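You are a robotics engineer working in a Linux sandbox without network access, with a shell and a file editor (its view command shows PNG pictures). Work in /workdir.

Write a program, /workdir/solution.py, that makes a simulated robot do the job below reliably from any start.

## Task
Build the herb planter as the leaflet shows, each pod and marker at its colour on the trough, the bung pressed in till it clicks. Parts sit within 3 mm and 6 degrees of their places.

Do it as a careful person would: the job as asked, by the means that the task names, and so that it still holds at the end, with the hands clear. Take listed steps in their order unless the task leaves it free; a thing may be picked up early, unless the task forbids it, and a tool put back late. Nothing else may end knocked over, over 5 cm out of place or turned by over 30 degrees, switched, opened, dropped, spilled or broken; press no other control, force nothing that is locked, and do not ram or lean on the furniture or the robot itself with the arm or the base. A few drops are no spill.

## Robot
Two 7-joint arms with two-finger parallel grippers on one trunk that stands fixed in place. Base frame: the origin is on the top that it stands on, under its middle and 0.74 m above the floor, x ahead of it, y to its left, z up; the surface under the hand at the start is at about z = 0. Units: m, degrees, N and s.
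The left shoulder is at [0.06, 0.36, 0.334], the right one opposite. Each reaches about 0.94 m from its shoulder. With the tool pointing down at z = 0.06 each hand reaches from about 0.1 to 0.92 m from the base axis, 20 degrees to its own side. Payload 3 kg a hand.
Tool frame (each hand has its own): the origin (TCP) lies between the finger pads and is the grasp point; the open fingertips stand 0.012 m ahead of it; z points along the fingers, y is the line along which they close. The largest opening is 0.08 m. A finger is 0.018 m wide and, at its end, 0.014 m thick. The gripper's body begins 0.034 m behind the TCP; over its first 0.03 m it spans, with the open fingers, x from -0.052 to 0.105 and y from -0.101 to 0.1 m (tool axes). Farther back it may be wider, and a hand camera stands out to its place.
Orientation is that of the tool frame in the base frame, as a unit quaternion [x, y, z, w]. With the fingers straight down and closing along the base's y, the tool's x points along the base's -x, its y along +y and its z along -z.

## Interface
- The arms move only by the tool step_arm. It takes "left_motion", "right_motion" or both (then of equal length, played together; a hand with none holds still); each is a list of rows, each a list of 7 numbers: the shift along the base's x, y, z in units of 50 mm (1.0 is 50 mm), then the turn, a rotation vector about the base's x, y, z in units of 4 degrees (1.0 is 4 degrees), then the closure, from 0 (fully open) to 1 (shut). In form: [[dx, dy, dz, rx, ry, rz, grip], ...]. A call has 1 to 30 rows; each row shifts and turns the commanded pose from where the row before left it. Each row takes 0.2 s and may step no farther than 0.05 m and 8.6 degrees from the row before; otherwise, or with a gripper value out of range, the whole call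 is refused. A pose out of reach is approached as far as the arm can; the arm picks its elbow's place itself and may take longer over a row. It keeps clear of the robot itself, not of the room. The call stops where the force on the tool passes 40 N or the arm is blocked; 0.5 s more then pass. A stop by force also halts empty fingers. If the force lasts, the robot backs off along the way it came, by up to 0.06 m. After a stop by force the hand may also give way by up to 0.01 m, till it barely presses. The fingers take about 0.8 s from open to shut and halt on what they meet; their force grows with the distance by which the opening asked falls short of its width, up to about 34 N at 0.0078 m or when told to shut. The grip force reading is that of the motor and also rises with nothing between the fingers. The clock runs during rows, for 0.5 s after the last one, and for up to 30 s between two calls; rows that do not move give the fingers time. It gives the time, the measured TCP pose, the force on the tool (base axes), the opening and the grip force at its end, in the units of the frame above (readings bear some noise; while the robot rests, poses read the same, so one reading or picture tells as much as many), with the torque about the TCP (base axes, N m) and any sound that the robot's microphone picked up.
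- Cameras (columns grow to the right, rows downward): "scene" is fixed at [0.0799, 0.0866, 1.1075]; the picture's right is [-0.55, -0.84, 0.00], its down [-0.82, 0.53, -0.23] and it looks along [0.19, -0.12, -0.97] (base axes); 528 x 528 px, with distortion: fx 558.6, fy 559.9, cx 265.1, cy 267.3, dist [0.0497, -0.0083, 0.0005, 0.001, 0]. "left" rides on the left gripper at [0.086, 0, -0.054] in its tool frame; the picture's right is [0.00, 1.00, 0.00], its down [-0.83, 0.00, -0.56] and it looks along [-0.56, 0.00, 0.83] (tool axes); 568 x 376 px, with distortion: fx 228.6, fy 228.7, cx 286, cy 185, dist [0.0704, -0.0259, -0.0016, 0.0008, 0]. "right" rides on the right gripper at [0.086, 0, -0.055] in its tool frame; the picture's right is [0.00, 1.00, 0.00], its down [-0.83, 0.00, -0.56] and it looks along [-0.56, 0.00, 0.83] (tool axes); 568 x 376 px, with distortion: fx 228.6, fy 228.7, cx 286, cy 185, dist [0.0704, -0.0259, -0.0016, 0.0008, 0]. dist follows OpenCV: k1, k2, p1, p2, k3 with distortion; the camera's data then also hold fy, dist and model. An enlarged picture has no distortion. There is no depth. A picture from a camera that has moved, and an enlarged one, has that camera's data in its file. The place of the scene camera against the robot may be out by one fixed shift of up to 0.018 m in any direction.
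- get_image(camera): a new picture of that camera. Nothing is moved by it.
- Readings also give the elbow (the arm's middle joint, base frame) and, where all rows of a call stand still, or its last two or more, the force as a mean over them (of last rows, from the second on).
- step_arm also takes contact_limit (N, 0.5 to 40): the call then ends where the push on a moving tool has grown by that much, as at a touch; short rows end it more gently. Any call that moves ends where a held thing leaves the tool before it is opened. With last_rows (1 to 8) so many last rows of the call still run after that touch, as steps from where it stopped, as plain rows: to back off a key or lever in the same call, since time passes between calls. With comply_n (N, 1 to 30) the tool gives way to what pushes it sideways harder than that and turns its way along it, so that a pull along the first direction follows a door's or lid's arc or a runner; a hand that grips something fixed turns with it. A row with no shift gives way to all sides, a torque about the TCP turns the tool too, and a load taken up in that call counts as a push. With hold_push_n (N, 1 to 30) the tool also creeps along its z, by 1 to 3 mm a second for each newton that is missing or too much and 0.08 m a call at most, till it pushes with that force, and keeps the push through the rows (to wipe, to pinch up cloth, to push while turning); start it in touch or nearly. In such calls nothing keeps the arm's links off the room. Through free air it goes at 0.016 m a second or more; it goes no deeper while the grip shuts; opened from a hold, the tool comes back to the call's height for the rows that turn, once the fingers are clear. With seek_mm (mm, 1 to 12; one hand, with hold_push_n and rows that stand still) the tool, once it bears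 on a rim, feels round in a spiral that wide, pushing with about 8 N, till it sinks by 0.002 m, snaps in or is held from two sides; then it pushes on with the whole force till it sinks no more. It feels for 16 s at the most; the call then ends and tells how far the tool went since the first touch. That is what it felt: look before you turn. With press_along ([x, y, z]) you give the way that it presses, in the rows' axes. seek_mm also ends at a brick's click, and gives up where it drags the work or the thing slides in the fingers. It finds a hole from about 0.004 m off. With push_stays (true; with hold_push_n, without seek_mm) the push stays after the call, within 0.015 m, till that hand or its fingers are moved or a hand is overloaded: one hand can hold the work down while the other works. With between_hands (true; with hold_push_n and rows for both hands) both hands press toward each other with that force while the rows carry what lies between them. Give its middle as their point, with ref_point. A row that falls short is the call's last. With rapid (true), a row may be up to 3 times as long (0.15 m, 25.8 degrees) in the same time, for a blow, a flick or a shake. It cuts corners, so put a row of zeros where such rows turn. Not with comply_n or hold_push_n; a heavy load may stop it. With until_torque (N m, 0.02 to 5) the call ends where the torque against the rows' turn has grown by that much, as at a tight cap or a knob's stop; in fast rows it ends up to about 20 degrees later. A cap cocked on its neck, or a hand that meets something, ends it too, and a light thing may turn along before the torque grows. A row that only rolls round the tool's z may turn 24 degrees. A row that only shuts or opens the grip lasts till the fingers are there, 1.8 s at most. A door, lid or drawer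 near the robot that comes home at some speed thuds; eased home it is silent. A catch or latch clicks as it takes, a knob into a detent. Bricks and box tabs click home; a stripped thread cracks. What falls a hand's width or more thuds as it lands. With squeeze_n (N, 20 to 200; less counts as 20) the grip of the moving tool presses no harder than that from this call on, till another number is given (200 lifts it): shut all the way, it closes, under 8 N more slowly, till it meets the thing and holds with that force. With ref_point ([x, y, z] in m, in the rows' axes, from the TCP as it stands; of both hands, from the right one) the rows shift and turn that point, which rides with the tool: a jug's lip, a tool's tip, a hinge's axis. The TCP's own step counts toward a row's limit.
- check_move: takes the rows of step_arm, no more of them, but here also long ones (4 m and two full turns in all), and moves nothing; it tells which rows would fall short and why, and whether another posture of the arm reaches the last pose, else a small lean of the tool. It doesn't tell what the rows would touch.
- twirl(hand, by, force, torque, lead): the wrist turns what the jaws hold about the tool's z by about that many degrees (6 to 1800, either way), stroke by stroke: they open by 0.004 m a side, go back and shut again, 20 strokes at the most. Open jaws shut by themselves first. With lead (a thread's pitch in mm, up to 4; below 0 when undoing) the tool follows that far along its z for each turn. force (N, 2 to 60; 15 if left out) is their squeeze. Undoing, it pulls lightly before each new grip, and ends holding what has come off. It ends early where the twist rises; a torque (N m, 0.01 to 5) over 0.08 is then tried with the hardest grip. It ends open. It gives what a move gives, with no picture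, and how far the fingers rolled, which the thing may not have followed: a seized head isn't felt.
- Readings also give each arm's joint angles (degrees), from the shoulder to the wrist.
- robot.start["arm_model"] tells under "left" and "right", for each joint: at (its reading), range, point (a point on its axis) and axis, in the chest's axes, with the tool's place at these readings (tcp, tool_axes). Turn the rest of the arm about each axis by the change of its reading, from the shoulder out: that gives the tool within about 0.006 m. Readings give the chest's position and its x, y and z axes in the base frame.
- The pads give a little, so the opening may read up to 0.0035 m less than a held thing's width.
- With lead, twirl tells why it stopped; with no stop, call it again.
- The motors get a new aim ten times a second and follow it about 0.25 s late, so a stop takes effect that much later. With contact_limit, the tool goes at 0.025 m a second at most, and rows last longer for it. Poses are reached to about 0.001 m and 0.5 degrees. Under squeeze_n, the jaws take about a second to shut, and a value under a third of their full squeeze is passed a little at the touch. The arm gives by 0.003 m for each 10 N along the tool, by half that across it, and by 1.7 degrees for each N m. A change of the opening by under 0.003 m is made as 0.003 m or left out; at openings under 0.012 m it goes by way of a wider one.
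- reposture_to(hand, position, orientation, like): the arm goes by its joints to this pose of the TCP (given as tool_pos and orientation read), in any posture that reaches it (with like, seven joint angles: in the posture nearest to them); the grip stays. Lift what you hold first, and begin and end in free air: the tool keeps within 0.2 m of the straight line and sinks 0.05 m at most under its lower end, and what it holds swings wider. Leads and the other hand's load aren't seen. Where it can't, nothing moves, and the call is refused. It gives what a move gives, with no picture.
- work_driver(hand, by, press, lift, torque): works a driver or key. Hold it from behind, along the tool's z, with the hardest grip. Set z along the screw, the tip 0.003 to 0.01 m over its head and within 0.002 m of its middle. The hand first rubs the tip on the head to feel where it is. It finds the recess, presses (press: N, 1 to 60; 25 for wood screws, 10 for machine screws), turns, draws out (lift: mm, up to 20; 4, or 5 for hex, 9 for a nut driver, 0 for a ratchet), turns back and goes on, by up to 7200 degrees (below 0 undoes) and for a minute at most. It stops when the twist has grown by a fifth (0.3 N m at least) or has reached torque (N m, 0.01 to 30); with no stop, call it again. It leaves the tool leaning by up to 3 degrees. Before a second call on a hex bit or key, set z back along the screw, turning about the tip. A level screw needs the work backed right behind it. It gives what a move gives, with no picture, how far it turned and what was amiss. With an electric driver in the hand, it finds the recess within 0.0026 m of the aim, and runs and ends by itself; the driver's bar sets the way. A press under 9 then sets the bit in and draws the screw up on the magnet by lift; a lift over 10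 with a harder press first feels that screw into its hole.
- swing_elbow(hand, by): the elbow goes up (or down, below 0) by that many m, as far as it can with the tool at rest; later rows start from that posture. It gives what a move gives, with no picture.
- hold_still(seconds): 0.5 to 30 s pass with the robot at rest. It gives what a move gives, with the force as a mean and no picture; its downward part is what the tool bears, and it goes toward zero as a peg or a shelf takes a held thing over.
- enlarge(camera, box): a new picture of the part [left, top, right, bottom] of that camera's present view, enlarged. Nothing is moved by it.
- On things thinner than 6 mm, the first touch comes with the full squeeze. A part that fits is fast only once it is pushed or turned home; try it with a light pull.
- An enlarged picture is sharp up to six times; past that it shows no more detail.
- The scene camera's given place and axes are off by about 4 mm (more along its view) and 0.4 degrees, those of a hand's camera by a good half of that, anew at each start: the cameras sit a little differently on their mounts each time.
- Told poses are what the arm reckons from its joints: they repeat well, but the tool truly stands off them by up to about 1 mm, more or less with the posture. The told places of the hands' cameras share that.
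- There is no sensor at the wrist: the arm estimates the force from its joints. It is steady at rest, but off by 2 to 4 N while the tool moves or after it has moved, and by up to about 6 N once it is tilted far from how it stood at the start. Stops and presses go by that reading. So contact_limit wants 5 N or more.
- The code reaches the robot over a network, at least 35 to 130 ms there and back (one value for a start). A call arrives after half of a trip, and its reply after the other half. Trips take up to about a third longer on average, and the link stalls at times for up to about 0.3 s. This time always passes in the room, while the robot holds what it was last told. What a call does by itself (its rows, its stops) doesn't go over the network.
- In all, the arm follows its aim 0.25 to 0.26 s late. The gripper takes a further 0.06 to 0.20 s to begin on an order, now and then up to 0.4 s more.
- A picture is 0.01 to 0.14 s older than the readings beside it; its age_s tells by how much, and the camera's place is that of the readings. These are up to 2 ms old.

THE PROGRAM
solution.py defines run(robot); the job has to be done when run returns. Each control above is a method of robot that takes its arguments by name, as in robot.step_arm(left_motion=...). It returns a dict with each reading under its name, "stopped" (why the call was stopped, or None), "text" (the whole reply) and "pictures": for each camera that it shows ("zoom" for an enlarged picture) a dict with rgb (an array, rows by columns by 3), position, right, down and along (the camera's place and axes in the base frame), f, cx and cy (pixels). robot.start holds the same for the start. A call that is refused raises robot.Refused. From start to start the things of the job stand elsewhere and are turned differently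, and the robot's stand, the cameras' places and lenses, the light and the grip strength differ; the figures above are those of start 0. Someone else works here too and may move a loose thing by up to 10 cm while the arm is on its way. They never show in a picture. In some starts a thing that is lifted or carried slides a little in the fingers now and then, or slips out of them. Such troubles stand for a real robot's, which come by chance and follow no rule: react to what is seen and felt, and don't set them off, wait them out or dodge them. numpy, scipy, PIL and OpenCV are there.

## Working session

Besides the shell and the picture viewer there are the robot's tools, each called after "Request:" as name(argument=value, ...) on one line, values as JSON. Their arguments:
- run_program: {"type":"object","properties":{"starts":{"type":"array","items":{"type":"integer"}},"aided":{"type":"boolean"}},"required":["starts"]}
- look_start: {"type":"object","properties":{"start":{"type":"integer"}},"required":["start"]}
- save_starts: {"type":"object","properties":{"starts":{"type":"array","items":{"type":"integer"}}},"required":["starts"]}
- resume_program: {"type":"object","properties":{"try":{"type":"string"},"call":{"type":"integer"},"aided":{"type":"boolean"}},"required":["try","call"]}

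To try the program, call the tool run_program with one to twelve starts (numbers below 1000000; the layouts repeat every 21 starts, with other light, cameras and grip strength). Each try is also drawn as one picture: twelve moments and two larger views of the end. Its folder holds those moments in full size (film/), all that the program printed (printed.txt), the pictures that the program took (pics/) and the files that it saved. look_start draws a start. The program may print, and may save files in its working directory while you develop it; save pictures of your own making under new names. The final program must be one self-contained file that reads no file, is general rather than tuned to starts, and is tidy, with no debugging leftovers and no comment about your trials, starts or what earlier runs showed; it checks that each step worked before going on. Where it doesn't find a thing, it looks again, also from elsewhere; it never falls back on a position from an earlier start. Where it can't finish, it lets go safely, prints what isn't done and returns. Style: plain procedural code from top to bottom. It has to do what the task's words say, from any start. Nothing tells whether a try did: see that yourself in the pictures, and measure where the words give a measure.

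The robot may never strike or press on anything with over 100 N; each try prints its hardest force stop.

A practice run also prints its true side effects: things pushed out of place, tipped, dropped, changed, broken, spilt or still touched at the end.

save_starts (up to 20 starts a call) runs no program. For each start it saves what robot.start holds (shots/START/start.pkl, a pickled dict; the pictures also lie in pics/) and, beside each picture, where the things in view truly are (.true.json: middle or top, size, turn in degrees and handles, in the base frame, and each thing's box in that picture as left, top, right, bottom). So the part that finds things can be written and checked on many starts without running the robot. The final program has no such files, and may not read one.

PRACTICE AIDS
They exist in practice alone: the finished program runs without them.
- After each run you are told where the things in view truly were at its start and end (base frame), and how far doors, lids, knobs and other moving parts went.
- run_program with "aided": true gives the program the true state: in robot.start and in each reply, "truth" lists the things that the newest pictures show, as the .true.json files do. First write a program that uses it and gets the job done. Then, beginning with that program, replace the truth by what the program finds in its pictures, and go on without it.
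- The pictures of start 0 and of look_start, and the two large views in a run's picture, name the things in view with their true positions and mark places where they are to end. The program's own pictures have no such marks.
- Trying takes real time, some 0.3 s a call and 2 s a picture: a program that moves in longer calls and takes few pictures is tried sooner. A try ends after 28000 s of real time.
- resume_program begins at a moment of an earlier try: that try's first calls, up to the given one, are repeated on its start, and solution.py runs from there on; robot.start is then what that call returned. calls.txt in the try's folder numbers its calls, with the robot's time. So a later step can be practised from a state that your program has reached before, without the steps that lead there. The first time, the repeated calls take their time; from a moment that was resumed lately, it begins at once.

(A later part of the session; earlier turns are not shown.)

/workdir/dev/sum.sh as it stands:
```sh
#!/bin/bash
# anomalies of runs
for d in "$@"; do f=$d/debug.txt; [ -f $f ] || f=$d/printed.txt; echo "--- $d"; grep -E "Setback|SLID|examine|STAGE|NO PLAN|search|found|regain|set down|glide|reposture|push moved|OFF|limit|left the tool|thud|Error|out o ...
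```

```bash
cd /workdir && for d in runs/083_*; do n=${d##*start}; echo "$n layout $((n%21)) $(grep leaflet $d/debug.txt)"; done; dev/sum.sh runs/083_* | head -120
```

```text
218 layout 8 leaflet [ 50. 187.   0.] -3.0
219 layout 9 leaflet [  2. 178.   0.] 0.0
220 layout 10 leaflet [  2. 193.   0.] -0.0
221 layout 11 leaflet [ 16. 190.   0.] -0.0
222 layout 12 leaflet [ 86. 192.   0.] 1.5
223 layout 13 leaflet [-24. 187.   0.] 0.0
224 layout 14 leaflet [  2. 181.   0.] -1.5
225 layout 15 leaflet [ 82. 211.   0.] 4.5
226 layout 16 leaflet [ 52. 197.   0.] 4.5
227 layout 17 leaflet [-68. 185.  -0.] 1.5
228 layout 18 leaflet [  6. 187.   0.] -1.5
229 layout 19 leaflet [ 36. 180.  -0.] -1.5
--- runs/083_start218
[ 554  94]    in hand 0.27 bottom [ 8.54 -0.33 -3.63] top [-2.46  0.49  2.58] turn [ 0.49 13.69 -0.93] SLID
Setback: the dome has turned in the fingers.
[ 619 107]    push moved [ -0.2   0.2 -14.7] F [ 0.7 -2.7  6.9]
[ 658 114]    push moved [ 0.5  0.2 -0.1] F [-0.5 -0.9 10.8]
[ 664 114]    push moved [ -1.2  -0.1 -15.6] F [ 1.1 -0.5 -0.1]
[ 705 123]    push moved [0.2 0.4 0. ] F [ 0.7 -3.   9.3]
[ 711 123]    push moved [  0.3  -0.3 -15.3] F [-0.6 -0.7  1.1]
[ 717 124] == bung: left cost 38 lean 1 yaw 5 at [ 192. -214.   14.   89.  -85.] STAGE (20s)
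[ 838 136]    push moved [-0.1 -0.2 -0.8] F [ 2.5 -5.4  9.5]
[ 846 136]    push moved [ 0.2 -2.1 -0.6] F [-0.4 -2.5  1.3]
[ 870 136]    push moved [-0.9 -0.1 -3.7] F [ 1.4 -1.9  1.5]
[ 891 138]      stopped: stopped in row 6 (right hand): the held thing left the tool 
Setback: the tube has slipped out of the fingers.
[ 895 138] search tube [241.4  310.15  58.77]
[ 926 144]   examine tube [240. 308.  11.   0.  14.] 0.54 -> (array([240., 308.,  10.,   0., 104.]), '0.59')
[ 926 144]   found (array([239.9 , 307.57,  10.44,   0.06, 104.49]), '0.59')
[1101 167]      stopped: stopped in row 6 (left hand): the held thing left the tool 
Setback: the post has slipped out of the fingers.
[1104 167] search post [404.94 317.09  65.56]
[1118 173]   examine post [405. 319.  11.   0.  89.] 0.52 -> (array([405., 319.,  11.,   0., 115.]), '0.47')
[1118 173]   found (array([404.85, 318.69,  11.11,   0.13, 115.24]), '0.47')
[1211 195]    confirm 0.39 [-0.47  0.03  2.51 -0.13 -1.26 -0.04] OFF
[1216 196]    confirm 0.66 [-1.15  0.88  4.64 -0.28 -1.75  0.3 ] OFF
[1221 197]    confirm 0.67 [-1.55  0.43  5.27  0.32 -2.32 -0.07] OFF
[1228 198]    confirm 0.61 [-2.01  0.41  5.68  0.27 -2.38 -0.04] OFF
Setback: the bar does not sit right.
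--- runs/083_start219
[ 204  37] == basket: right cost 68 lean 43 yaw -164 at [ 207. -416.   17.   79.  -83.] STAGE (25s)
[ 283  42] == basket: right cost 23 lean 28 yaw 60 at [ 438. -411.   27.   80.  -30.] STAGE (6s)
[ 461  70] == yellow pod: right cost 45 lean 20 yaw 1 at [202. -34.  13.  85. -89.] STAGE (22s)
[ 506  72]    reposture False [ -29.   -2.   91.  152.  -87.   19. -122.] [ -43.   21.  104.  163.   -3.   33. -114.]
[ 510  72]    reposture False [  -4.  -28.   57.  156. -153.  -25. -143.] [ -29.   -4.   91.  152.  -86.   18. -123.]
[ 818 123]    reposture False [ -33.  -33.   47.  162. -133.  -25.  -27.] [ 40.  13.  31. 137. -54.  36. -66.]
[ 820 123]    reposture False [ -33.  -33.   47.  162. -133.  -25.  -27.] [  6. -10.  37. 150. -92.   6. -47.]
[ 864 130]    reposture False [ 49.  -6. -48. 137. -70.  33.   2.] [  64.   18.  -95.  159. -140.  -29.   17.]
[ 883 134]    push moved [0. 0. 0.] F [-1.  -2.2 10.7]
[ 895 134]    push moved [-2.2 -0.2 -3.8] F [ 0.1  4.  -1.9]
[ 916 134]    push moved [ 0.4 -0.5 -3.6] F [-1.6  1.3 -0.8]
--- runs/083_start220
[ 571 102]    push moved [ -0.1  -0.1 -10.9] F [0.1 0.9 1.3]
[ 656 114]    reposture False [ -33.  -27.   66.  156. -142.  -19.    1.] [ 41.  23.  35. 125. -55.  44. -64.]
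[ 658 114]    reposture False [ -33.  -27.   66.  156. -142.  -19.    1.] [ 10.  -2.  45. 141. -98.  13. -32.]
[ 725 127]    push moved [0. 0. 0.] F [-2.7  3.   9. ]
[ 732 127]    push moved [-0.7  0.3 -1.9] F [-0.2  0.5 -0.1]
[ 753 127]    push moved [ 0.5  0.4 -4.8] F [-3.   0.6  0.7]
--- runs/083_start221
[ 196  37] == basket: left cost 45 lean 27 yaw 3 at [ 208. -360.   10.   26.  -87.] STAGE (11s)
[ 236  39]      stopped: stopped in row 5 (left hand): the held thing left the tool 
Setback: the basket has slipped out of the fingers.
[ 240  39] search basket [ 206.41 -361.15   43.73]
[ 272  43]   examine basket [ 188. -362.    3.    5. -156.] 0.52 -> (array([ 185., -360.,    2.,    0.,  -60.]), '0.47')
[ 272  43]   found (array([ 185.36, -360.1 ,    1.76,    0.05,  -60.38]), '0.47')
[ 311  47]    in hand 0.21 bottom [ 14.89  -0.58 -10.19] top [-0.64 -0.02  3.02] turn [ 0.19 21.36 -0.67] SLID
Setback: the basket has turned in the fingers.
Setback: the basket cannot be put there as it is held.
Setback: the basket cannot be put there as it is held.
[ 313  47] set down
[ 608  99]    reposture False [   3.  -16.    1.  161.   84.   10. -141.] [  -2.  -13.  -19.  163.  156.  -27. -103.]
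[ 609  99]      stopped: stopped (right hand): the held thing left the tool {'heard': 'thud', 'stopped (right hand)': 'the held thing left the tool; the commanded pose is
Setback: the dome has slipped out of the fingers.
[ 613  99] search dome [ 258.3  -502.46  102.25]
[ 634 105]   examine dome [ 255. -520.   12.    0. -155.] 0.61 -> (array([ 255., -520.,   12.,    0.,   -9.]), '0.56')
[ 634 105]   found (array([ 254.64, -519.62,   12.  ,    0.05,   -9.06]), '0.56')
[ 660 107]    reposture False [  19.  -21.  -19.  160.   76.    9. -163.] [  32.  -22.  -59.  160.  140.  -30. -148.]
[ 661 107]    reposture False [  19.  -21.  -19.  160.   76.    9. -163.] [  26.  -22.  -39.  160.  107.  -11. -154.]
[ 714 118]    push moved [-0.2  0.1 -0.3] F [-3.  -2.8 10.5]
[ 795 128]    reposture False [ -27.  -29.   53.  156. -146.  -24.   -5.] [ 42.  17.  33. 131. -53.  39. -66.]
[ 797 128]    reposture False [ -27.  -29.   53.  156. -146.  -24.   -5.] [ 10.  -6.  40. 144. -99.   8. -36.]
[ 863 141]    push moved [ 0.   0.  -0.1] F [-2.6  2.8 10.5]
[ 874 141]    push moved [-1.6  0.6 -2.9] F [-0.6  0.4 -0.5]
[ 895 141]    push moved [-0.1 -0.2 -3.8] F [-1.   0.4  2. ]
[ 940 147]    push moved [ 0.1 -0.1  0. ] F [-0.8 -0.1 10.2]
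[ 960 147]    push moved [  2.1  -4.2 -54.9] F [ 1.4 -1.1  0.9]
[1075 164]      stopped: stopped in row 7 (left hand): the held thing left the tool 
Setback: the post has slipped out of the fingers.
[1077 164] search post [413.44 219.83  83.19]
[1091 170]   examine post [412. 219.  13.   1.  98.] 0.49 -> (array([413., 219.,  13.,   1.,  97.]), '0.57')
[1091 170]   found (array([412.6 , 219.06,  13.49,   0.57,  97.03]), '0.57')
[1179 192]    confirm 0.54 [-0.62 -0.16  3.51 -0.01 -1.58 -0.19] OFF
[1183 193]    confirm 0.72 [-1.5   1.11  4.68 -0.53 -1.69  0.23] OFF
[1188 194]    confirm 0.73 [-2.41 -0.1   4.27  0.19 -2.4  -0.11] OFF
[1199 195]    confirm 0.71 [-2.16 -0.07  4.23  0.38 -2.31 -0.09] OFF
Setback: the bar does not sit right.
--- runs/083_start222
[ 355  61] == yellow pod: right cost 49 lean 33 yaw 174 at [144. 121.  13.  83. -90.] STAGE (31s)
[ 471  71]    push moved [ 0.5  0.3 -0.1] F [ 0.8 -2.5  7.5]
[ 747 118]    reposture False [ 18. -32.  37. 139. -70.  37. -22.] [ -11.  -35.   74.  162. -141.  -22.   26.]
[ 771 123] == bung: left cost 107 lean 4 yaw -14 at [ 204. -306.   10.    0.   70.] STAGE (14s)
[ 888 134]    push moved [ 0.1 -0.2 -5. ] F [-2.5 -0.5  2.8]
[ 917 136]    reposture False [ 62. -27. -26. 161. 153. -31.  29.] [ 54.  -1.   2. 135.  79.  13.  39.]
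[ 917 136]    reposture False [ 58. -14. -12. 148. 116.  -9.  34.] [ 54.  -1.   2. 135.  79.  13.  39.]
--- runs/083_start223
[ 119  22]    push moved [ 0.2 -0.3  0. ] F [1.  3.1 9.3]
Setback: the plate stuck 6 mm short of its seat.
[ 123  24]    in hand 0.31 bottom [-0.02  0.22  6.16] top [-0.05  0.15  6.16] turn [-0.25  0.11  0.06] SLID
[ 398  69]    reposture False [-22.  -2.  74. 141.  -8.  73.  20.] [-51.  37. 128. 134. -29.  74.  40.]
[ 399  69]    reposture False [-22.  -2.  74. 141.  -8.  73.  20.] [-36.  18. 101. 137. -19.  73.  31.]
[ 577  99]    push moved [ 0.6 -0.8  0. ] F [ 1.1  0.3 10.1]
[ 675 113]    push moved [ -0.2   0.2 -14.8] F [-0.4  0.5  1.8]
[ 711 116]    reposture False [ -32.  -24.   64.  156. -146.  -18.    1.] [ 44.  20.  31. 127. -53.  40. -66.]
[ 713 116]    reposture False [ -32.  -24.   64.  156. -146.  -18.    1.] [ 14.  -2.  39. 142. -99.  12. -34.]
[ 771 125]      stopped: stopped (left hand): the held thing left the tool {'heard': 'thud', 'stopped (left hand)': 'the held thing left the tool; the commanded pose is n
Setback: the bung has slipped out of the fingers.
[ 779 132] search bung [ 269.18 -174.83  117.14]
[ 815 138]   examine bung [ 252. -207.   24.   89.  -36.] 0.53 -> (array([ 253., -206.,   24.,   90.,  -37.]), '0.46')
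[ 815 138]   found (array([ 252.6 , -206.39,   24.42,   89.9 ,  -36.88]), '0.46')
[ 815 138] == bung: left cost 43 lean 17 yaw 55 at [ 253. -206.   24.   90.  -37.] STAGE (16s)
[ 929 147]    push moved [ 0.1  0.  -0.1] F [-2.  -4.5  9.3]
[ 937 147]    push moved [-0.8  0.  -2. ] F [-1.  -0.5  0. ]
[ 959 147]    push moved [ 0.1  0.4 -4.4] F [ 0.  -0.7 -0.5]
[1079 165]    in hand 0.56 bottom [ 0.6  -0.07 11.76] top [ 0.59  0.18 11.76] turn [0.08 0.   0.  ] SLID
--- runs/083_start224
[ 220  37]    reposture True [ 27.  40.  40.  51. -34.  34. -42.] [ 42.  35.  12.  52.  -8.  31. -52.]
Setback: the basket is not where it was.
[ 233  39] search basket [ 261.62 -418.86   11.11]
[ 261  45]   examine basket [ 343. -402.    9.    0.   71.] 0.59 -> (array([ 344., -402.,    9.,    0.,  163.]), '0.46')
[ 261  45]   found (array([ 343.99, -402.08,    9.46,    0.04,  162.99]), '0.46')
[ 392  69] == yellow pod: right cost 46 lean 13 yaw 12 at [202.  77.  13.  85. -78.] STAGE (25s)
[ 457  71]    reposture False [ -20.  -22.   73.  161. -149.  -20. -155.] [ -12.  -25.   34.  138.  -76.   39. -141.]
```

View /workdir/runs/083_start227/film.png

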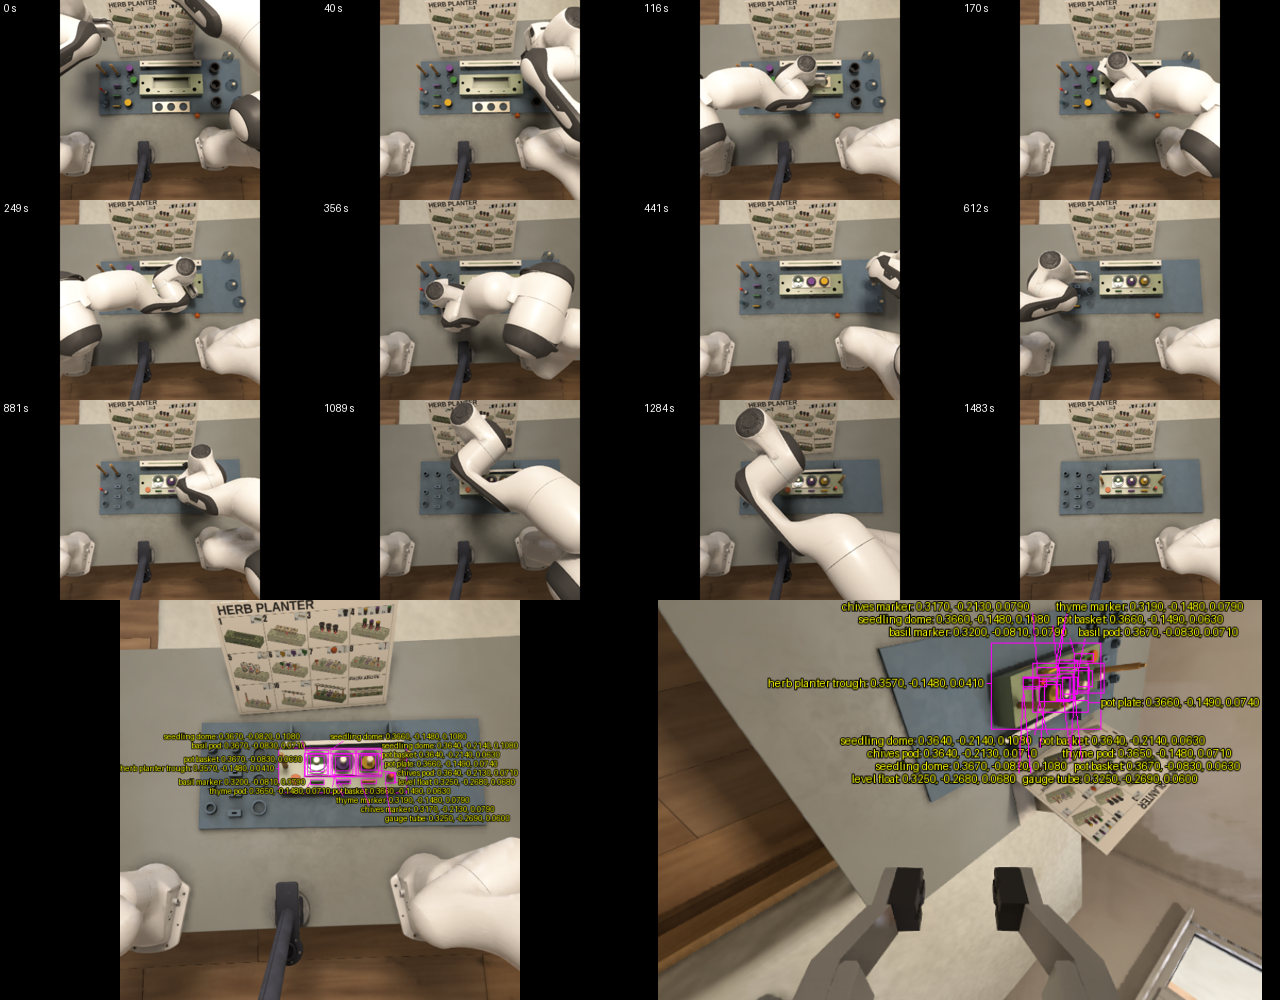

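```bash
cd /workdir && awk '/== bar/{f=1} f' runs/083_start227/debug.txt | cut -c1-230 | head -120
```

```text
[1016 171] == bar: left cost 9 lean 0 yaw 89 at [ 475. -152.   49.    0.  -91.]  (0s)
[1026 172]    refit 0.63 (was 0.83) [-0.18  0.32 -0.23] tilt 0.1 free 0.63/0.5
[1031 173]    refit 0.59 (was 0.83) [-0.04 -0.16 -0.37] tilt 0.2 free 0.59/0.4
[1041 173]    held 31.7 [ 0.55 -0.23 -0.03 -0.24 -0.15 -0.08]
[1042 173]      stopped: stopped (left hand): the held thing left the tool {'stopped (left hand)': 'the held thing left the tool; the commanded pose is now the measured one'}
[1044 173] LOOK OVER ('dome', 'marker', 'float', 'post') [458.85  49.09 243.83]
Setback: the bar has slipped out of the fingers.
[1046 174]    trough 0.72 [-0.64 -0.17 -0.2  -0.09]
[1046 174]    confirm 0.67 [-0.24  0.05  0.34  0.05 -0.44  0.  ] 
[1046 175]    trough 0.66 [ 0.01 -0.02 -0.13 -0.04]
[1046 175]    confirm 0.71 [-0.45  0.58  0.53  0.03 -0.3   0.  ] 
[1046 176]    trough 0.64 [-0.    0.   -0.01 -0.02]
[1046 176]    confirm 0.76 [-0.7   0.61  0.68  0.18 -0.51  0.  ] 
[1046 177]    trough 0.73 [ 0.11  0.05 -0.02  0.03]
[1046 177]    confirm 0.68 [ 0.54  0.33 -0.4   0.33 -0.13 -0.16] 
[1046 178]    trough 0.74 [ 0.01  0.07  0.05 -0.02]
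[1046 178]    confirm 0.66 [0.04 0.66 0.17 0.16 0.05 0.17] 
[1046 179]    trough 0.73 [-0.    0.09  0.08  0.03]
[1046 179]    confirm 0.76 [ 0.17  0.16  0.06 -0.2  -0.43  0.09] 
[1046 180]    trough 0.81 [0. 0. 0. 0.]
[1046 180]    confirm 0.90 [-0.22  0.53 -0.56  0.49 -0.44  0.  ] 
[1046 181]    trough 0.73 [0. 0. 0. 0.]
[1046 181]    confirm 0.00 [0. 0. 0. 0. 0. 0.] 
[1053 182]    trough 0.72 [ 0.52  2.27 -2.13 -0.09]
[1053 182]    confirm 0.86 [-0.07 -0.29  0.18 -0.12 -0.24  0.  ] 
[1053 183]    trough 0.67 [-0.19 -2.15  2.28  0.11]
[1053 183]    confirm 0.83 [-0.02 -0.04 -0.1   0.13 -0.09  0.  ] 
[1053 183] search bar [ 455.01 -157.54  178.15]
[1080 189]   examine bar [ 432. -157.   26.   90.   90.] 0.62 -> (array([ 434., -160.,   22.,   16.,  -90.]), '0.52')
[1080 189]   found (array([ 433.68, -159.6 ,   22.07,   15.67,  -89.94]), '0.52')
[1080 189] == NO PLAN
Setback: the bar cannot be taken as it seems to lie.
[1080 189] search bar [ 433.68 -159.6    22.07]
[1107 195]   examine bar [ 432. -169.   26.   90.   90.] 0.63 -> (array([ 435., -169.,   18.,   16.,  -90.]), '0.49')
[1107 195]   found (array([ 434.82, -168.7 ,   18.02,   15.98,  -89.83]), '0.49')
[1107 195] == NO PLAN
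Setback: the bar cannot be taken as it seems to lie.
[1107 195] search bar [ 434.82 -168.7    18.02]
[1132 201]   examine bar [ 432. -168.   26.   90.   90.] 0.65 -> (array([ 435., -168.,   17.,   16.,  -90.]), '0.49')
[1132 201]   found (array([ 434.99, -167.84,   16.86,   16.09,  -90.05]), '0.49')
[1132 201] == NO PLAN
Setback: the bar cannot be taken as it seems to lie.
[1132 201] search bar [ 434.99 -167.84   16.86]
[1158 207]   examine bar [ 433. -169.   26.   90.   90.] 0.62 -> (array([ 433., -167.,   24.,   16.,  -90.]), '0.48')
[1158 207]   found (array([ 433.49, -167.4 ,   23.82,   15.57,  -89.57]), '0.48')
[1158 207] == NO PLAN
Setback: the bar cannot be taken as it seems to lie.
[1158 207] search bar [ 433.49 -167.4    23.82]
[1185 213]   examine bar [ 432. -157.   26.   89.   90.] 0.71 -> (array([ 432., -158.,   26.,   90.,   90.]), '0.53')
[1185 213]   found (array([ 432.35, -157.55,   26.04,   89.56,   89.89]), '0.53')
[1185 213] == NO PLAN
Setback: the bar cannot be taken as it seems to lie.
[1185 213] search bar [ 432.35 -157.55   26.04]
[1211 219]   examine bar [ 432. -157.   26.   91.   90.] 0.66 -> (array([ 434., -160.,   22.,   16.,  -90.]), '0.53')
[1211 219]   found (array([ 433.86, -159.55,   21.75,   15.71,  -89.96]), '0.53')
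[1211 219] == NO PLAN
Setback: the bar cannot be taken as it seems to lie.
[1211 219] search bar [ 433.86 -159.55   21.75]
[1236 225]   examine bar [ 433. -157.   26.   89.   90.] 0.69 -> (array([ 435., -160.,   19.,   16.,  -90.]), '0.52')
[1236 225]   found (array([ 434.56, -160.01,   18.93,   15.9 ,  -90.05]), '0.52')
[1236 225] == NO PLAN
Setback: the bar cannot be taken as it seems to lie.
[1236 225] search bar [ 434.56 -160.01   18.93]
[1262 231]   examine bar [ 433. -157.   26.   90.   90.] 0.70 -> (array([ 433., -159.,   26.,   15.,  -90.]), '0.51')
[1262 231]   found (array([ 433.08, -158.78,   26.04,   15.49,  -89.68]), '0.51')
[1262 231] == NO PLAN
Setback: the bar cannot be taken as it seems to lie.
[1262 231] search bar [ 433.08 -158.78   26.04]
[1288 237]   examine bar [ 433. -169.   26.   89.   90.] 0.62 -> (array([ 435., -164.,   18.,   16.,  -90.]), '0.50')
[1288 237]   found (array([ 434.79, -163.53,   18.12,   16.1 ,  -90.32]), '0.50')
[1288 237] == NO PLAN
Setback: the bar cannot be taken as it seems to lie.
[1288 237] search bar [ 434.79 -163.53   18.12]
[1313 243]   examine bar [ 433. -157.   26.   90.   90.] 0.72 -> (array([ 433., -158.,   26.,   89.,   90.]), '0.53')
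[1313 243]   found (array([ 432.68, -157.55,   25.95,   89.4 ,   89.88]), '0.53')
[1313 243] == NO PLAN
Setback: the bar cannot be taken as it seems to lie.
[1313 243] search bar [ 432.68 -157.55   25.95]
[1338 249]   examine bar [ 432. -194.   27.   91.   90.] 0.59 -> False
[1361 251]   examine bar [ 432. -125.   26.   91.   90.] 0.57 -> (array([ 434., -110.,   28.,   89.,   90.]), '0.43')
[1361 251]   found (array([ 433.63, -109.54,   27.93,   88.62,   89.96]), '0.43')
[1361 251] == NO PLAN
Setback: the bar cannot be taken as it seems to lie.
[1361 251] search bar [ 433.63 -109.54   27.93]
[1394 257]   examine bar [ 433. -158.   27.   91.   90.] 0.64 -> (array([ 434., -160.,   20.,   16.,  -90.]), '0.52')
[1394 257]   found (array([ 433.98, -159.79,   20.39,   15.73,  -89.95]), '0.52')
[1394 257] == NO PLAN
Setback: the bar cannot be taken as it seems to lie.
[1394 257] search bar [ 433.98 -159.79   20.39]
[1420 263]   examine bar [ 433. -170.   26.   89.   90.] 0.62 -> (array([ 435., -168.,   18.,   16.,  -90.]), '0.49')
[1420 263]   found (array([ 434.8 , -168.22,   17.99,   16.01,  -89.9 ]), '0.49')
[1420 263] == NO PLAN
Setback: the bar cannot be taken as it seems to lie.
[1420 263] search bar [ 434.8  -168.22   17.99]
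[1447 269]   examine bar [ 432. -170.   26.   90.   90.] 0.63 -> (array([ 433., -169.,   25.,   15.,  -89.]), '0.48')
[1447 269]   found (array([ 432.94, -169.24,   25.36,   14.61,  -89.37]), '0.48')
[1447 269] == NO PLAN
Setback: the bar cannot be taken as it seems to lie.
[1447 269] search bar [ 432.94 -169.24   25.36]
[1473 275]   examine bar [ 433. -157.   26.   89.   90.] 0.68 -> (array([ 433., -157.,   26.,   89.,   90.]), '0.50')
[1473 275]   found (array([ 432.54, -157.27,   26.25,   89.28,   89.84]), '0.50')
[1473 275] == NO PLAN
Setback: the bar cannot be taken as it seems to lie.
Not done: bar.
cpu 409
```

```bash
cd /workdir && cat src/70_plan.py
```

```text
# ---------------------------------------------------------------- choosing how to hold a part

# For each kind: the point between the pads, the width there, how far ahead of the TCP it lies, and a cost.
GRIPS = {
    'plate': [((x, 0, 8), 23.2, 6, 0) for x in (-33, 33)],
    'basket': [((0, 0, 51), 52, 9.5, 0), ((0, 0, 35), 41, 4, 4), ((0, 0, 12), 36.5, 4, 12)],
    'pod': [((0, 0, 57), 34.6, 8.5, 0), ((0, 0, 48), 34.6, 4, 3), ((0, 0, 14), 30, 4, 12)],
    'dome': [((0, 0, 48), 16, 7, 0), ((0, 0, 22), 59, 4, 5)],
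    'marker': [((0, 0, 36), 34, 3, 0), ((0, 0, 25), 34, 3, 8)],
    'bung': [((0, 0, 15), 27.5, 6, 0)],
    'tube': [((0, 0, z), 19.6, 3, cost) for z, cost in ((74, 0), (42, 12), (12, 14))],
    'float': [((0, 0, 93), 12.5, 5, 0), ((0, 0, 50), 5, 5, 14), ((0, 0, 11), 13, 5, 12)],
    'post': [((0, 0, z), 14, 4, cost) for z, cost in ((145, 0), (100, 1), (55, 12), (15, 14))],
    'bar': [((x, 0, 6.5), 32, 6, 0) for x in (-120, 120)],
}
ENDWISE_GRIPS = {'marker': [((0, 0, 23), 45.6, 11, 20)]}
TIGHT_GRIPS = {'bung': [((0, 0, 11), 27.5, 6, 0), ((0, 0, 4), 21.2, 9, 0)]}
SPARE_OPENING = 10.0
STEEPEST = 61.0
EASY, HARD = 12, 36
HEIGHTS = np.array([0, 6, 14, 25, 40, 55, 70, 85, 100, 120, 145, 175, 210.0])


def turns_of(kind):
    """The turns about its axis after which a part is the same as before."""
    return frame(axes=rot(2, np.arange(0, 360, 15) if is_round(kind) else [0]))


def own_gap(kind, tools, opening):
    """The room between the hand, at some poses in a part's frame, and that part. Fingers go into the plate's holes."""
    balls = PALM_BALLS if kind == 'plate' else np.vstack([PALM_BALLS, finger_balls(opening)])
    return ball_gap(solids_of(kind), tools, balls, 3)


@lru_cache(None)
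def holds_of(kind):
    """The ways to hold a part: the tool's pose in the part's frame, the width and a cost."""
    holds = []
    tilts = {'plate': [0], 'bar': [0, -10, 10, -20, 20]}.get(kind, np.arange(-180, 180, 7.5))
    spins = [0] if is_round(kind) else [0, 180] if kind == 'bar' else [90, 270]
    grips = [(grip, rot(2, spin)) for grip in GRIPS[family(kind)] for spin in spins]
    grips += [(grip, rot(0, roll)) for grip in ENDWISE_GRIPS.get(family(kind), []) for roll in (-90, 90)]
    for (point, width, depth, cost), across in grips:
        for tilt in tilts:
            for side, ahead in [(side, ahead) for side in (0, -5, 5) for ahead in {depth, (depth + 11) / 2, 11}]:
                axes = across @ rot(1, tilt) @ DOWN
                tool = frame(point - axes @ [side, 0, ahead], axes)
                blind = kind == 'bar' and point[0] * axes[0, 0] < 0
                if not blind and own_gap(kind, tool, width + 7) > 2:
                    holds.append({'tool': tool, 'width': width, 'leeway': max(0, 6 - ahead),
                                  'cost': cost + abs(side) / 2.5 + (ahead - depth) / 2})
    return holds


def tight_holds(part, grip):
    """For a round part that stands too near to something for the usual holds: the roomiest of many random ones."""
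    kind, solids, chance = part['kind'], solids_around(part), np.random.default_rng(3)
    point, width, depth, _ = grip
    low, high = np.array([-360, -14, -180, -6, depth]), np.array([360, 14, 180, 6, 12])
    trials = chance.uniform(low, high, (40000, 5))
    for scatter in (1, 0.6, 0.4, 0.2):
        spin, roll, tilt, side, ahead = trials.T[..., None]
        axes = (rot(2, spin) @ rot(0, roll) @ rot(1, tilt) @ DOWN)[:, 0]
        holds = frame(point - side * axes[:, :, 0] - ahead * axes[:, :, 2], axes)
        usable = lean_cost(part['pose'] @ holds) < np.inf
        trials, holds, tools = trials[usable], holds[usable], part['pose'] @ holds[usable]
        room = np.min([ball_gap(solids, tools, PALM_BALLS, 10) - 2.4, ball_gap(BODY, tools, HULL_BALLS) - 26,
                       3 * ball_gap(solids, tools, finger_balls(width + SPARE_OPENING), 4) - 2,
                       3 * own_gap(kind, holds, width + 8) - 2], 0)
        roll, side, ahead = np.abs(trials[:, [1, 3, 4]]).T
        cover = np.min([9 - side, 12 - ahead, (17.5 - side - ahead) / np.sqrt(2)], 0)
        costs = roll / 2 + np.maximum(0, 6 - room) + 6 * np.maximum(0, 1 - room) + 2 * np.maximum(0, 4 - cover)
        best = np.argsort(costs)[:300]
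        changes = scatter * chance.normal(0, [6, 3, 5, 2, 1], (15, len(best), 5))
        trials = np.clip(trials[best] + changes, low, high).reshape(-1, 5)
    return [{'tool': holds[k], 'width': width, 'leeway': 0, 'cost': costs[k]} for k in best if room[k] > 0]


def lean_cost(tools):
    """Low for a hand that points down and closes level; infinite where it leans too far."""
    lean, slope = angle(tools[..., :3, 2], -UP), np.abs(90 - angle(tools[..., :3, 1], UP))
    return np.where((lean < STEEPEST) & (slope < 27), lean / 10 + (lean / 35) ** 2 + slope / 4, np.inf)


def approaches(part, poses, hold, opening, costs, watch):
    """The free ways of the hand down to a part in one of these poses, with the points to watch in view. Each is a
    cost, the part's pose, and the tool's poses at the part and above it."""
    kind, solids = part['kind'], solids_around(part)
    balls = np.vstack([PALM_BALLS, finger_balls(opening)])
    wanted = np.where(balls[:, 2] < -33, 12, np.where(balls[:, 2] > 5, 1.5, 4.5))
    loaded = np.vstack([balls, load_balls(kind, inverse(hold['tool']))])
    costs = costs + lean_cost(poses @ hold['tool'])
    poses, costs = poses[costs < np.inf], costs[costs < np.inf]
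    if not len(poses):
        return []
    tools, found = poses @ hold['tool'], []
    free = (ball_gap(solids, tools, balls, 3) > 0.4) & (ball_gap(BODY, tools, finger_balls(opening)) > 20)
    for pose, cost in zip(poses[free], costs[free]):
        tool = pose @ hold['tool']
        path = np.array([shifted(tool, height * unit(UP - tool[2, 1] * tool[:3, 1])) for height in HEIGHTS])
        gaps = distance(solids, carry(path, loaded[:, :3]), 45) - loaded[:, 3]
        above = (gaps.min(1) > 17) & ((carry(path, loaded[:, :3])[..., 2] - loaded[:, 3]).min(1) > 94)
        above &= own_gap(kind, inverse(pose) @ path, opening) >= 3
        above &= HEIGHTS >= 40
        top = above.argmax()
        gaps = gaps[:top + 1, :len(balls)].min(0)
        if not above.any() or (gaps < wanted / 5).any() or own_gap(kind, inverse(pose) @ path, opening).min() < 0.2:
            continue
        eyes = (path[[3, top]] @ MOUNT['left'])[:, :3, 3]
        unseen = np.mean([hidden(solids, eye, carry(pose, watch)) for eye in eyes])
        cramped = np.maximum(0, 1 - gaps / wanted).max()
        found.append((cost + 10 * cramped ** 2 + 16 * unseen ** 2, pose, tool, path[top]))
    return found


def stance(hand, part, ways, near):
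    """Of some ways down to a part, the one that an arm takes best from a posture; None if it can take none."""
    ways = [(cost + np.sum(miss_cost(hand, np.array([tool, top]))), pose, tool, top) for cost, pose, tool, top in ways]
    options = [(way, postures(hand, way[3], np.arange(-197.0, 108, 6))) for way in ways]
    options = [(way, joints) for way, found in options for joints in found[joint_room(found) > 6]]
    if not options:
        return None
    joints = np.array([joints for _, joints in options])
    costs = [way[0] for way, _ in options] + posture_cost(hand, joints) + np.abs(joints - near).max(1) / 70
    order = np.argsort(costs)[:150]
    solids, best = solids_around(part), None
    for k in order[arm_gap(hand, joints[order], solids, REST) > 13][:16]:
        if best and costs[k] >= best['cost']:
            break
        _, pose, tool, top = options[k][0]
        track = follow(hand, joints[k], [shifted(top, (tool - top)[:3, 3] * share) for share in (1 / 3, 2 / 3, 1)])
        if track is not None and arm_gap(hand, track, solids, REST).min() > 10:
            cost = costs[k] + max(0, posture_cost(hand, track[-1]) - posture_cost(hand, joints[k]))
            cost += max(0, 35 - self_gap(hand, track, REST).min()) / 5
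            if best is None or cost < best['cost']:
                best = {'cost': cost, 'pose': pose, 'tool': tool, 'top': top, 'joints': joints[k]}
    return best


def ways_to_take(part, hold):
    poses, watch = part['pose'] @ turns_of(part['kind']), surface_of(part['kind'])[::37]
    return approaches(part, poses, hold, hold['width'] + SPARE_OPENING, np.zeros(len(poses)), watch)


def ways_to_put(part, hold, goal):
    """Where the fingers would be in the way at its seat, a part may be let go short of it."""
    opening, ways = hold['width'] + SPARE_OPENING, []
    shorts = [short for short in (0, 2.5, 6, 12) if short < depth_of(part['kind']) / 3] if goal['step'] else [0]
    for short in shorts:
        poses = shifted(goal['poses'], short * UP)
        found = approaches(part, poses, hold, opening, goal['costs'] + 1.5 * short, goal['watch'])
        ways += found
        if len(found) > len(goal['poses']) // 3:
            break
    return ways


def cheapest(plans):
    return min(filter(None, plans), key=lambda plan: plan['cost'], default=None)


def plan_move(part, goal, holds=None):
    """The best hand, hold and stance for taking a part so that it can be put at its goal; None if there is none."""
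    starts = part['pose'] @ turns_of(part['kind'])
    holds = holds_of(part['kind']) if holds is None else holds
    bounds = [hold['cost'] + lean_cost(starts @ hold['tool']).min()
              + np.min(goal['costs'] + lean_cost(goal['poses'] @ hold['tool']), initial=np.inf) for hold in holds]
    plans = []
    for k in np.argsort(bounds):
        if bounds[k] == np.inf or len(plans) > 5 or (plans and bounds[k] + 7 > min(plan['cost'] for plan in plans)):
            break
        takes = ways_to_take(part, holds[k])
        puts = takes and ways_to_put(part, holds[k], goal)
        for hand in HANDS if puts else []:
            taking = stance(hand, part, takes, joints_of(hand))
            putting = taking and stance(hand, part, puts, taking['joints'])
            if putting:
                cost = holds[k]['cost'] + taking['cost'] + putting['cost']
                plans.append(dict(taking, part=part, hand=hand, hold=holds[k], goal=goal, cost=cost))
    return cheapest(plans)


def seat_goal(part, step):
    """A part's seat on the trough as a goal. Flat parts keep the way they face, where they can, unless the seat is
    only a spare one."""
    kind, around = part['kind'], np.radians(np.arange(0, 360, 30))
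    watch = np.stack([14 * np.cos(around), 14 * np.sin(around), np.full(12, depth_of(kind) + 2)], 1)
    any_way = is_round(kind) or step['spare']
    poses = seat_pose(step) @ frame(axes=rot(2, np.arange(0, 360, 15 if any_way else 180)))
    costs = 6.0 * (poses[:, :3, 0] @ part['pose'][:3, 0] < -0.5) * (not any_way) + EASY * step['spare']
    return {'step': step, 'poses': poses, 'costs': costs, 'watch': watch}


def room_at(part, points):
    """How far some points are from all but the ground and a part."""
    return distance(BODY + now['fixtures'][1:] + things_around(part), points, 110)


def free_spots(part, count):
    """Places on the mat or the table, well away from other things, where a part can be set down."""
    spots = [(u, v, MAT_TOP) for u in range(-360, 341, 20) for v in range(-100, 121, 20)]
    spots = carry(now['mat'], spots + [(u, v, 0) for u in range(-200, 321, 20) for v in (-185, -205)])
    room = room_at(part, spots + 15 * UP)
    merit = room - np.linalg.norm(spots - part['pose'][:3, 3], axis=1) / 12 - np.maximum(0, 260 - spots[:, 0]) / 5
    merit[room < min(span_of(part['kind']) / 2 + 15, 100)] = -np.inf
    chosen = []
    while len(chosen) < count and merit.max() > -np.inf:
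        chosen.append(spots[merit.argmax()])
        merit[np.linalg.norm(spots - chosen[-1], axis=1) < 70] = -np.inf
    return chosen


@lru_cache(None)
def handy_holds(kind, tilt):
    """A few holds by which a part that rests alone at a tilt can be taken and turned toward upright."""
    slant = tilt - min(tilt / 2, 45)
    holds = sorted(holds_of(kind), key=lambda hold: abs(angle(hold['tool'][:3, 2], -UP) - slant) / 3 + hold['cost'])
    alone = {'kind': kind, 'pose': resting(kind, tilt, 0, [500, 1000, 0])}
    return list(islice((hold for hold in holds if ways_to_take(alone, hold)), 4))


def handiness(part, tilt, yaw, spot):
    """The cost of taking a part again after it has been left on a spot."""
    before, part['pose'] = part['pose'], resting(part['kind'], tilt, yaw, spot)
    ways = [way for hold in handy_holds(part['kind'], tilt) for way in ways_to_take(part, hold)]
    stances = [stance(hand, part, ways, FOLDED) for hand in HANDS]
    part['pose'] = before
    return min([chosen['cost'] for chosen in stances if chosen] + [60]) + tilt / 8


def spot_goal(part, tilt):
    """Free spots as a goal, with a part resting there at a tilt or, if it is squat, so near it that it settles."""
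    kind, poses, costs = part['kind'], [], []
    offs = [0] if span_of(kind) > 70 else [0, -10, 10, 24] if tilt else [0, 10]
    options = []
    for spot in free_spots(part, 4):
        yaws = [yaw for yaw in range(0, 360, 30)
                if room_at(part, carry(resting(kind, tilt, yaw, spot), surface_of(kind, 11.0))).min() > 10]
        alike = is_round(kind) and tilt % 180 == 0 and handiness(part, tilt, 0, spot)
        options += [(alike or handiness(part, tilt, yaw, spot), yaw, spot) for yaw in yaws]
    for cost, yaw, spot in sorted(options, key=lambda option: option[0])[:24]:
        for off in [off for off in offs if nearest_rest(kind, tilt + off) == tilt]:
            for spin in (90, 270) if is_round(kind) and tilt + off else (0,):
                poses.append(resting(kind, tilt + off, yaw, spot) @ frame(axes=rot(2, spin)))
                costs.append(cost + abs(off) / 4)
    return {'step': None, 'poses': np.reshape(poses, (-1, 4, 4)), 'costs': np.array(costs),
            'watch': middle_of(kind)[None]}


def resting_goals(part, tilt):
    """Where a part can be left for a while at a tilt. A marker stands only in a hole, such as those of the posts, and
    the bar may go back on its stands."""
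    kind, stands = part['kind'], now['mat'] @ frame(HOLDER_PLACES['bar'][0], rot(2, np.array([0, 180])))
    if family(kind) == 'marker' and not tilt:
        return [seat_goal(part, {'kind': kind, 'place': place, 'spare': True}) for place in POST_PLACES]
    goals = [spot_goal(part, tilt)]
    if kind == 'bar' and not tilt and np.linalg.norm((part['pose'] - stands[0])[:3, 3]) > 30:
        goals.insert(0, {'step': None, 'poses': stands, 'costs': np.zeros(2), 'watch': middle_of(kind)[None]})
    return goals


def plan_to_spot(part):
    """A move after which a part lies better: nearer to upright, or in a roomier place. The more often it has been
    shifted, the less another move is worth that leaves its tilt as it is."""
    kind, tilt_now = part['kind'], tilt_of(part['pose'])
    goals = [(tilt, goal) for tilt in RESTS[family(kind)] if tilt < tilt_now + 12 for goal in resting_goals(part, tilt)]
    plans = [(tilt, plan_move(part, goal)) for tilt, goal in goals]
    for grip in TIGHT_GRIPS.get(kind, GRIPS[family(kind)]) if is_round(kind) else []:
        if not any(plan for _, plan in plans):
            plans = [(tilt, plan_move(part, goal, tight_holds(part, grip))) for tilt, goal in goals[-1:]]
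    plans = [(tilt, dict(plan, cost=plan['cost'] + 15 * part['shifts'] * (tilt > tilt_now - 12)))
             for tilt, plan in plans if plan]
    return min(plans, key=lambda entry: entry[1]['cost'] + entry[0] / 4)[1] if plans else None


def plan_to_clear(part, step):
    """A move that takes away the loose neighbour which keeps the hands from a part."""
    loose = [other for other in now['parts']
             if other is not part and other['pose'] is not None and other['seat'] is None]
    for other in sorted(loose, key=lambda other: np.linalg.norm((other['pose'] - part['pose'])[:2, 3]))[:4]:
        pose, other['pose'] = other['pose'], None
        helps = plan_move(part, seat_goal(part, step)) or plan_to_spot(part)
        other['pose'] = pose
        plan = helps and plan_to_spot(other)
        if plan:
            return plan
    return None


def plan_step(step, parts):
    """The next move for a step: of one of these parts to its seat, or, where that is hard, one that prepares for it."""
    parts, best = sorted(parts, key=lambda part: -part['pose'][0, 3]), None
    for part in parts:
        if best is None or best['cost'] > EASY:
            best = cheapest([best, plan_move(part, seat_goal(part, step))])
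    if best is None or best['cost'] > HARD:
        best = cheapest([best] + [plan_to_spot(part) for part in parts])
    return best or cheapest(plan_to_clear(part, step) for part in parts)
```

```bash
cd /workdir && for n in 218 221; do awk '/== bar/{f=1} f' runs/083_start$n/debug.txt | cut -c1-200; done; grep -h "Setback" runs/083_start22[4-9]/debug.txt | sort | uniq -c
```

```text
[1166 189] == bar: left cost 6 lean 0 yaw 93 at [470. -33.  50.   0. -87.]  (0s)
[1177 190]    refit 0.63 (was 0.65) [-0.03 -0.11 -0.44] tilt 0.0 free 0.63/0.1
[1182 191]    refit 0.57 (was 0.65) [ 0.16 -0.18  0.03] tilt 0.0 free 0.57/0.3
[1193 191]    held 31.7 [ 0.26 -0.08  0.07 -0.17 -0.29 -0.02]
[1197 191]    trough 0.00 [0. 0. 0. 0.]
[1197 192]    trough 0.76 [-0.19  0.72  0.25  0.02]
[1199 193]    in hand 0.33 bottom [-0.73  0.52 -0.09] top [-0.72  0.51 -0.09] turn [-0.02 -0.05 -0.03] 
[1202 194]    in hand 0.35 bottom [ 0.04 -0.03  0.08] top [ 0.03 -0.02  0.08] turn [0.04 0.04 0.01] 
[1207 194]    sink left 0.0 F [ 1.4 -1.4  3.1] off [-0.21 -0.85] at [  1.02   8.01 177.86] open 31.7
[1211 195]    trough 0.67 [ 0.26 -0.25 -0.27 -0.04]
[1211 195]    confirm 0.39 [-0.47  0.03  2.51 -0.13 -1.26 -0.04] OFF
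[1216 196]    trough 0.47 [ 0.25 -1.02 -0.18  0.05]
[1216 196]    confirm 0.66 [-1.15  0.88  4.64 -0.28 -1.75  0.3 ] OFF
[1221 197]    trough 0.58 [ 0.   -0.01 -0.04 -0.03]
[1221 197]    confirm 0.67 [-1.55  0.43  5.27  0.32 -2.32 -0.07] OFF
[1228 198]    trough 0.47 [ 0.09  0.3  -0.51 -0.  ]
[1228 198]    confirm 0.61 [-2.01  0.41  5.68  0.27 -2.38 -0.04] OFF
Setback: the bar does not sit right.
[1228 198] == bar: left cost 4 lean 2 yaw 93 at [360. -39. 182.   2. -87.]  (0s)
[1236 199]    refit 0.48 (was 0.65) [ 0.3   0.95 -0.67] tilt 0.2 free 0.48/2.3
[1238 200]    refit 0.47 (was 0.65) [ 0.14 -0.04 -0.57] tilt 0.2 free 0.47/2.0
[1247 200]    held 31.7 [-0.7   0.08 -0.17  0.09  0.08  0.03]
[1251 200]    trough 0.00 [0. 0. 0. 0.]
[1251 201]    trough 0.73 [-0.72  1.17  0.76  0.04]
[1253 202]    in hand 0.30 bottom [-0.72  0.83  0.63] top [-0.61  0.84  0.63] turn [ 0.09 -0.49 -0.29] 
[1256 203]    in hand 0.31 bottom [-0.3  -0.09 -0.3 ] top [-0.23 -0.11 -0.3 ] turn [-0.07 -0.3   0.07] 
[1261 203]    sink left 0.3 F [ 1.  -0.3  2. ] off [0.25 0.05] at [ -0.12   8.4  175.61] open 31.7
[1265 204]    trough 0.68 [ 0.3  -0.45  0.02 -0.04]
[1265 204]    confirm 0.51 [ 0.88  0.1  -0.67 -0.03 -0.18  0.04] 
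[1270 205]    trough 0.48 [ 0.06 -0.93 -0.26  0.05]
[1270 205]    confirm 0.71 [-0.17  0.63 -0.89 -0.31 -0.    0.04] 
[1275 205] LOOK OVER ('dome', 'marker', 'float', 'post') [172.08 -41.39 329.  ]
[1275 206]    trough 0.77 [-0.17  0.33  0.27 -0.03]
[1275 206]    confirm 0.56 [-0.34 -0.24  1.08 -0.27 -0.17 -0.  ] 
[1275 207]    trough 0.60 [ 0.   -0.06  0.29 -0.03]
[1275 207]    confirm 0.53 [-1.14 -0.73  0.85 -0.59 -0.06 -0.  ] 
[1275 208]    trough 0.66 [-0.29  0.18 -0.38  0.14]
[1275 208]    confirm 0.53 [-1.2   0.85  0.69  0.11  0.22 -0.  ] 
[1275 209]    trough 0.64 [-0.02  0.48 -0.29 -0.08]
[1275 209]    confirm 0.65 [-0.33  0.12 -0.19 -0.53 -0.24 -0.13] 
[1275 210]    trough 0.63 [-0.01  0.19 -0.47  0.02]
[1275 210]    confirm 0.78 [-0.41 -0.26  0.39 -0.55 -0.02  0.09] 
[1275 211]    trough 0.53 [ 0.67 -0.01  0.12 -0.03]
[1275 211]    confirm 0.56 [-0.89  0.05 -0.03 -0.27 -0.04  0.3 ] 
[1275 212]    trough 0.62 [-0.27 -0.19  0.08  0.07]
[1275 212]    confirm 0.69 [ 0.41  0.12 -0.04 -0.31 -0.66 -0.  ] 
[1275 213]    trough 0.62 [-0.21 -0.41  0.35  0.09]
[1275 213]    confirm 0.83 [ 0.45 -0.55 -0.21 -0.13  0.17  0.  ] 
[1275 214]    trough 0.73 [-0.04  0.16  0.08 -0.17]
[1275 214]    confirm 0.78 [ 0.74  0.05 -0.25  0.06 -0.01 -0.  ] 
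The planter is built.
cpu 263
[1136 186] == bar: left cost 7 lean 0 yaw 92 at [ 470. -134.   52.    0.  -88.]  (0s)
[1146 187]    refit 0.63 (was 0.84) [-0.25 -2.5  -0.55] tilt 0.1 free 0.63/0.3
[1151 188]    refit 0.59 (was 0.84) [-0.02 -0.18  0.06] tilt 0.1 free 0.59/0.2
[1161 188]    held 31.4 [ 0.3   0.06  0.72 -0.09 -0.3   0.04]
[1165 188]    trough 0.00 [0. 0. 0. 0.]
[1165 189]    trough 0.71 [ 0.48  0.55  0.54 -0.02]
[1167 190]    in hand 0.30 bottom [-0.7   0.31 -0.19] top [-0.72  0.3  -0.19] turn [-0.04  0.09 -0.07] 
[1169 191]    in hand 0.30 bottom [ 0.01 -0.   -0.06] top [ 0.01 -0.   -0.06] turn [-0.01 -0.03 -0.  ] 
[1174 191]      stopped: stopped in row 19 (left hand): touch 
[1174 191]    sink left -0.2 F [ 0.3 -0.8  0.9] off [ 0.47 -0.29] at [  0.47   8.51 177.43] open 31.4
[1179 192]    trough 0.65 [-0.4  -0.06 -0.75  0.03]
[1179 192]    confirm 0.54 [-0.62 -0.16  3.51 -0.01 -1.58 -0.19] OFF
[1183 193]    trough 0.48 [-0.18 -1.15  0.32  0.11]
[1183 193]    confirm 0.72 [-1.5   1.11  4.68 -0.53 -1.69  0.23] OFF
[1188 194]    trough 0.51 [-0.02  1.67 -0.24 -0.08]
[1188 194]    confirm 0.73 [-2.41 -0.1   4.27  0.19 -2.4  -0.11] OFF
[1199 195]    trough 0.36 [0. 0. 0. 0.]
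[1199 195]    confirm 0.71 [-2.16 -0.07  4.23  0.38 -2.31 -0.09] OFF
Setback: the bar does not sit right.
[1199 195] == bar: left cost 5 lean 2 yaw 93 at [ 362. -139.  183.    2.  -87.]  (0s)
[1209 196]    refit 0.51 (was 0.84) [-0.59 -0.35 -0.34] tilt 0.2 free 0.51/2.0
[1211 197]    refit 0.51 (was 0.84) [ 0.03 -0.25 -0.32] tilt 0.2 free 0.51/1.8
[1221 197]    held 31.4 [-0.12 -0.15 -0.56 -0.08  0.07 -0.07]
[1225 197]    trough 0.00 [0. 0. 0. 0.]
[1225 198]    trough 0.71 [ 0.16 -0.4  -0.08  0.01]
[1227 199]    in hand 0.28 bottom [-1.34  0.07  0.59] top [-1.2   0.05  0.59] turn [-0.07 -0.61  0.06] 
[1229 200]    in hand 0.28 bottom [0.09 0.05 0.2 ] top [0.05 0.05 0.2 ] turn [-0.01  0.15 -0.01] 
[1234 200]    sink left 0.5 F [0.  0.2 4.9] off [0.3  0.01] at [ -0.07   8.33 175.98] open 31.4
[1238 201]    trough 0.69 [ 0.4  -0.17  0.08 -0.05]
[1238 201]    confirm 0.54 [ 0.85  0.31 -0.87 -0.07 -0.12 -0.09] 
[1243 202]    trough 0.52 [-0.81 -1.12 -0.02  0.18]
[1243 202]    confirm 0.75 [-0.49  1.16 -0.79 -0.38 -0.01 -0.04] 
[1247 202] LOOK OVER ('dome', 'marker', 'float', 'post') [ 174.25 -142.84  330.87]
[1247 203]    trough 0.72 [-0.02  0.83 -0.08 -0.03]
[1247 203]    confirm 0.58 [ 0.29 -1.26  0.77 -0.09 -0.59 -0.  ] 
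[1247 204]    trough 0.60 [-0.12 -0.13  0.35  0.05]
[1247 204]    confirm 0.60 [-1.58  0.67  0.02 -0.63  0.58 -0.  ] 
[1247 205]    trough 0.71 [ 0.36  0.1  -0.05 -0.04]
[1247 205]    confirm 0.63 [-1.64  1.72  0.82 -0.12  0.2  -0.  ] 
[1247 206]    trough 0.71 [ 0.01  0.13 -0.09 -0.01]
[1247 206]    confirm 0.69 [-0.56 -0.03 -0.13 -0.67 -0.27 -0.25] 
[1247 207]    trough 0.62 [ 0.02  0.04 -0.12 -0.04]
[1247 207]    confirm 0.79 [-0.71 -0.51  0.21 -0.56 -0.11 -0.33] 
[1247 208]    trough 0.62 [-0.06 -0.04  0.09  0.02]
[1247 208]    confirm 0.63 [-0.52 -0.53 -0.05 -0.56 -0.15  0.15] 
[1247 209]    trough 0.66 [ 0.03 -0.16  0.12  0.01]
[1247 209]    confirm 0.72 [ 0.58  0.35  0.07 -0.1  -0.3   0.  ] 
[1247 210]    trough 0.68 [-0.01 -0.18  0.04  0.03]
[1247 210]    confirm 0.79 [-0.01 -0.56 -0.14 -0.06  0.27  0.  ] 
[1247 211]    trough 0.74 [-0.03 -0.07  0.07 -0.07]
[1247 211]    confirm 0.80 [-0.32 -0.62  0.74 -0.67  0.89 -0.  ] 
The planter is built.
cpu 232
     15 Setback: the bar cannot be taken as it seems to lie.
      1 Setback: the bar has slipped out of the fingers.
      2 Setback: the basket is not where it was.
      1 Setback: the dome is not where it was.
```

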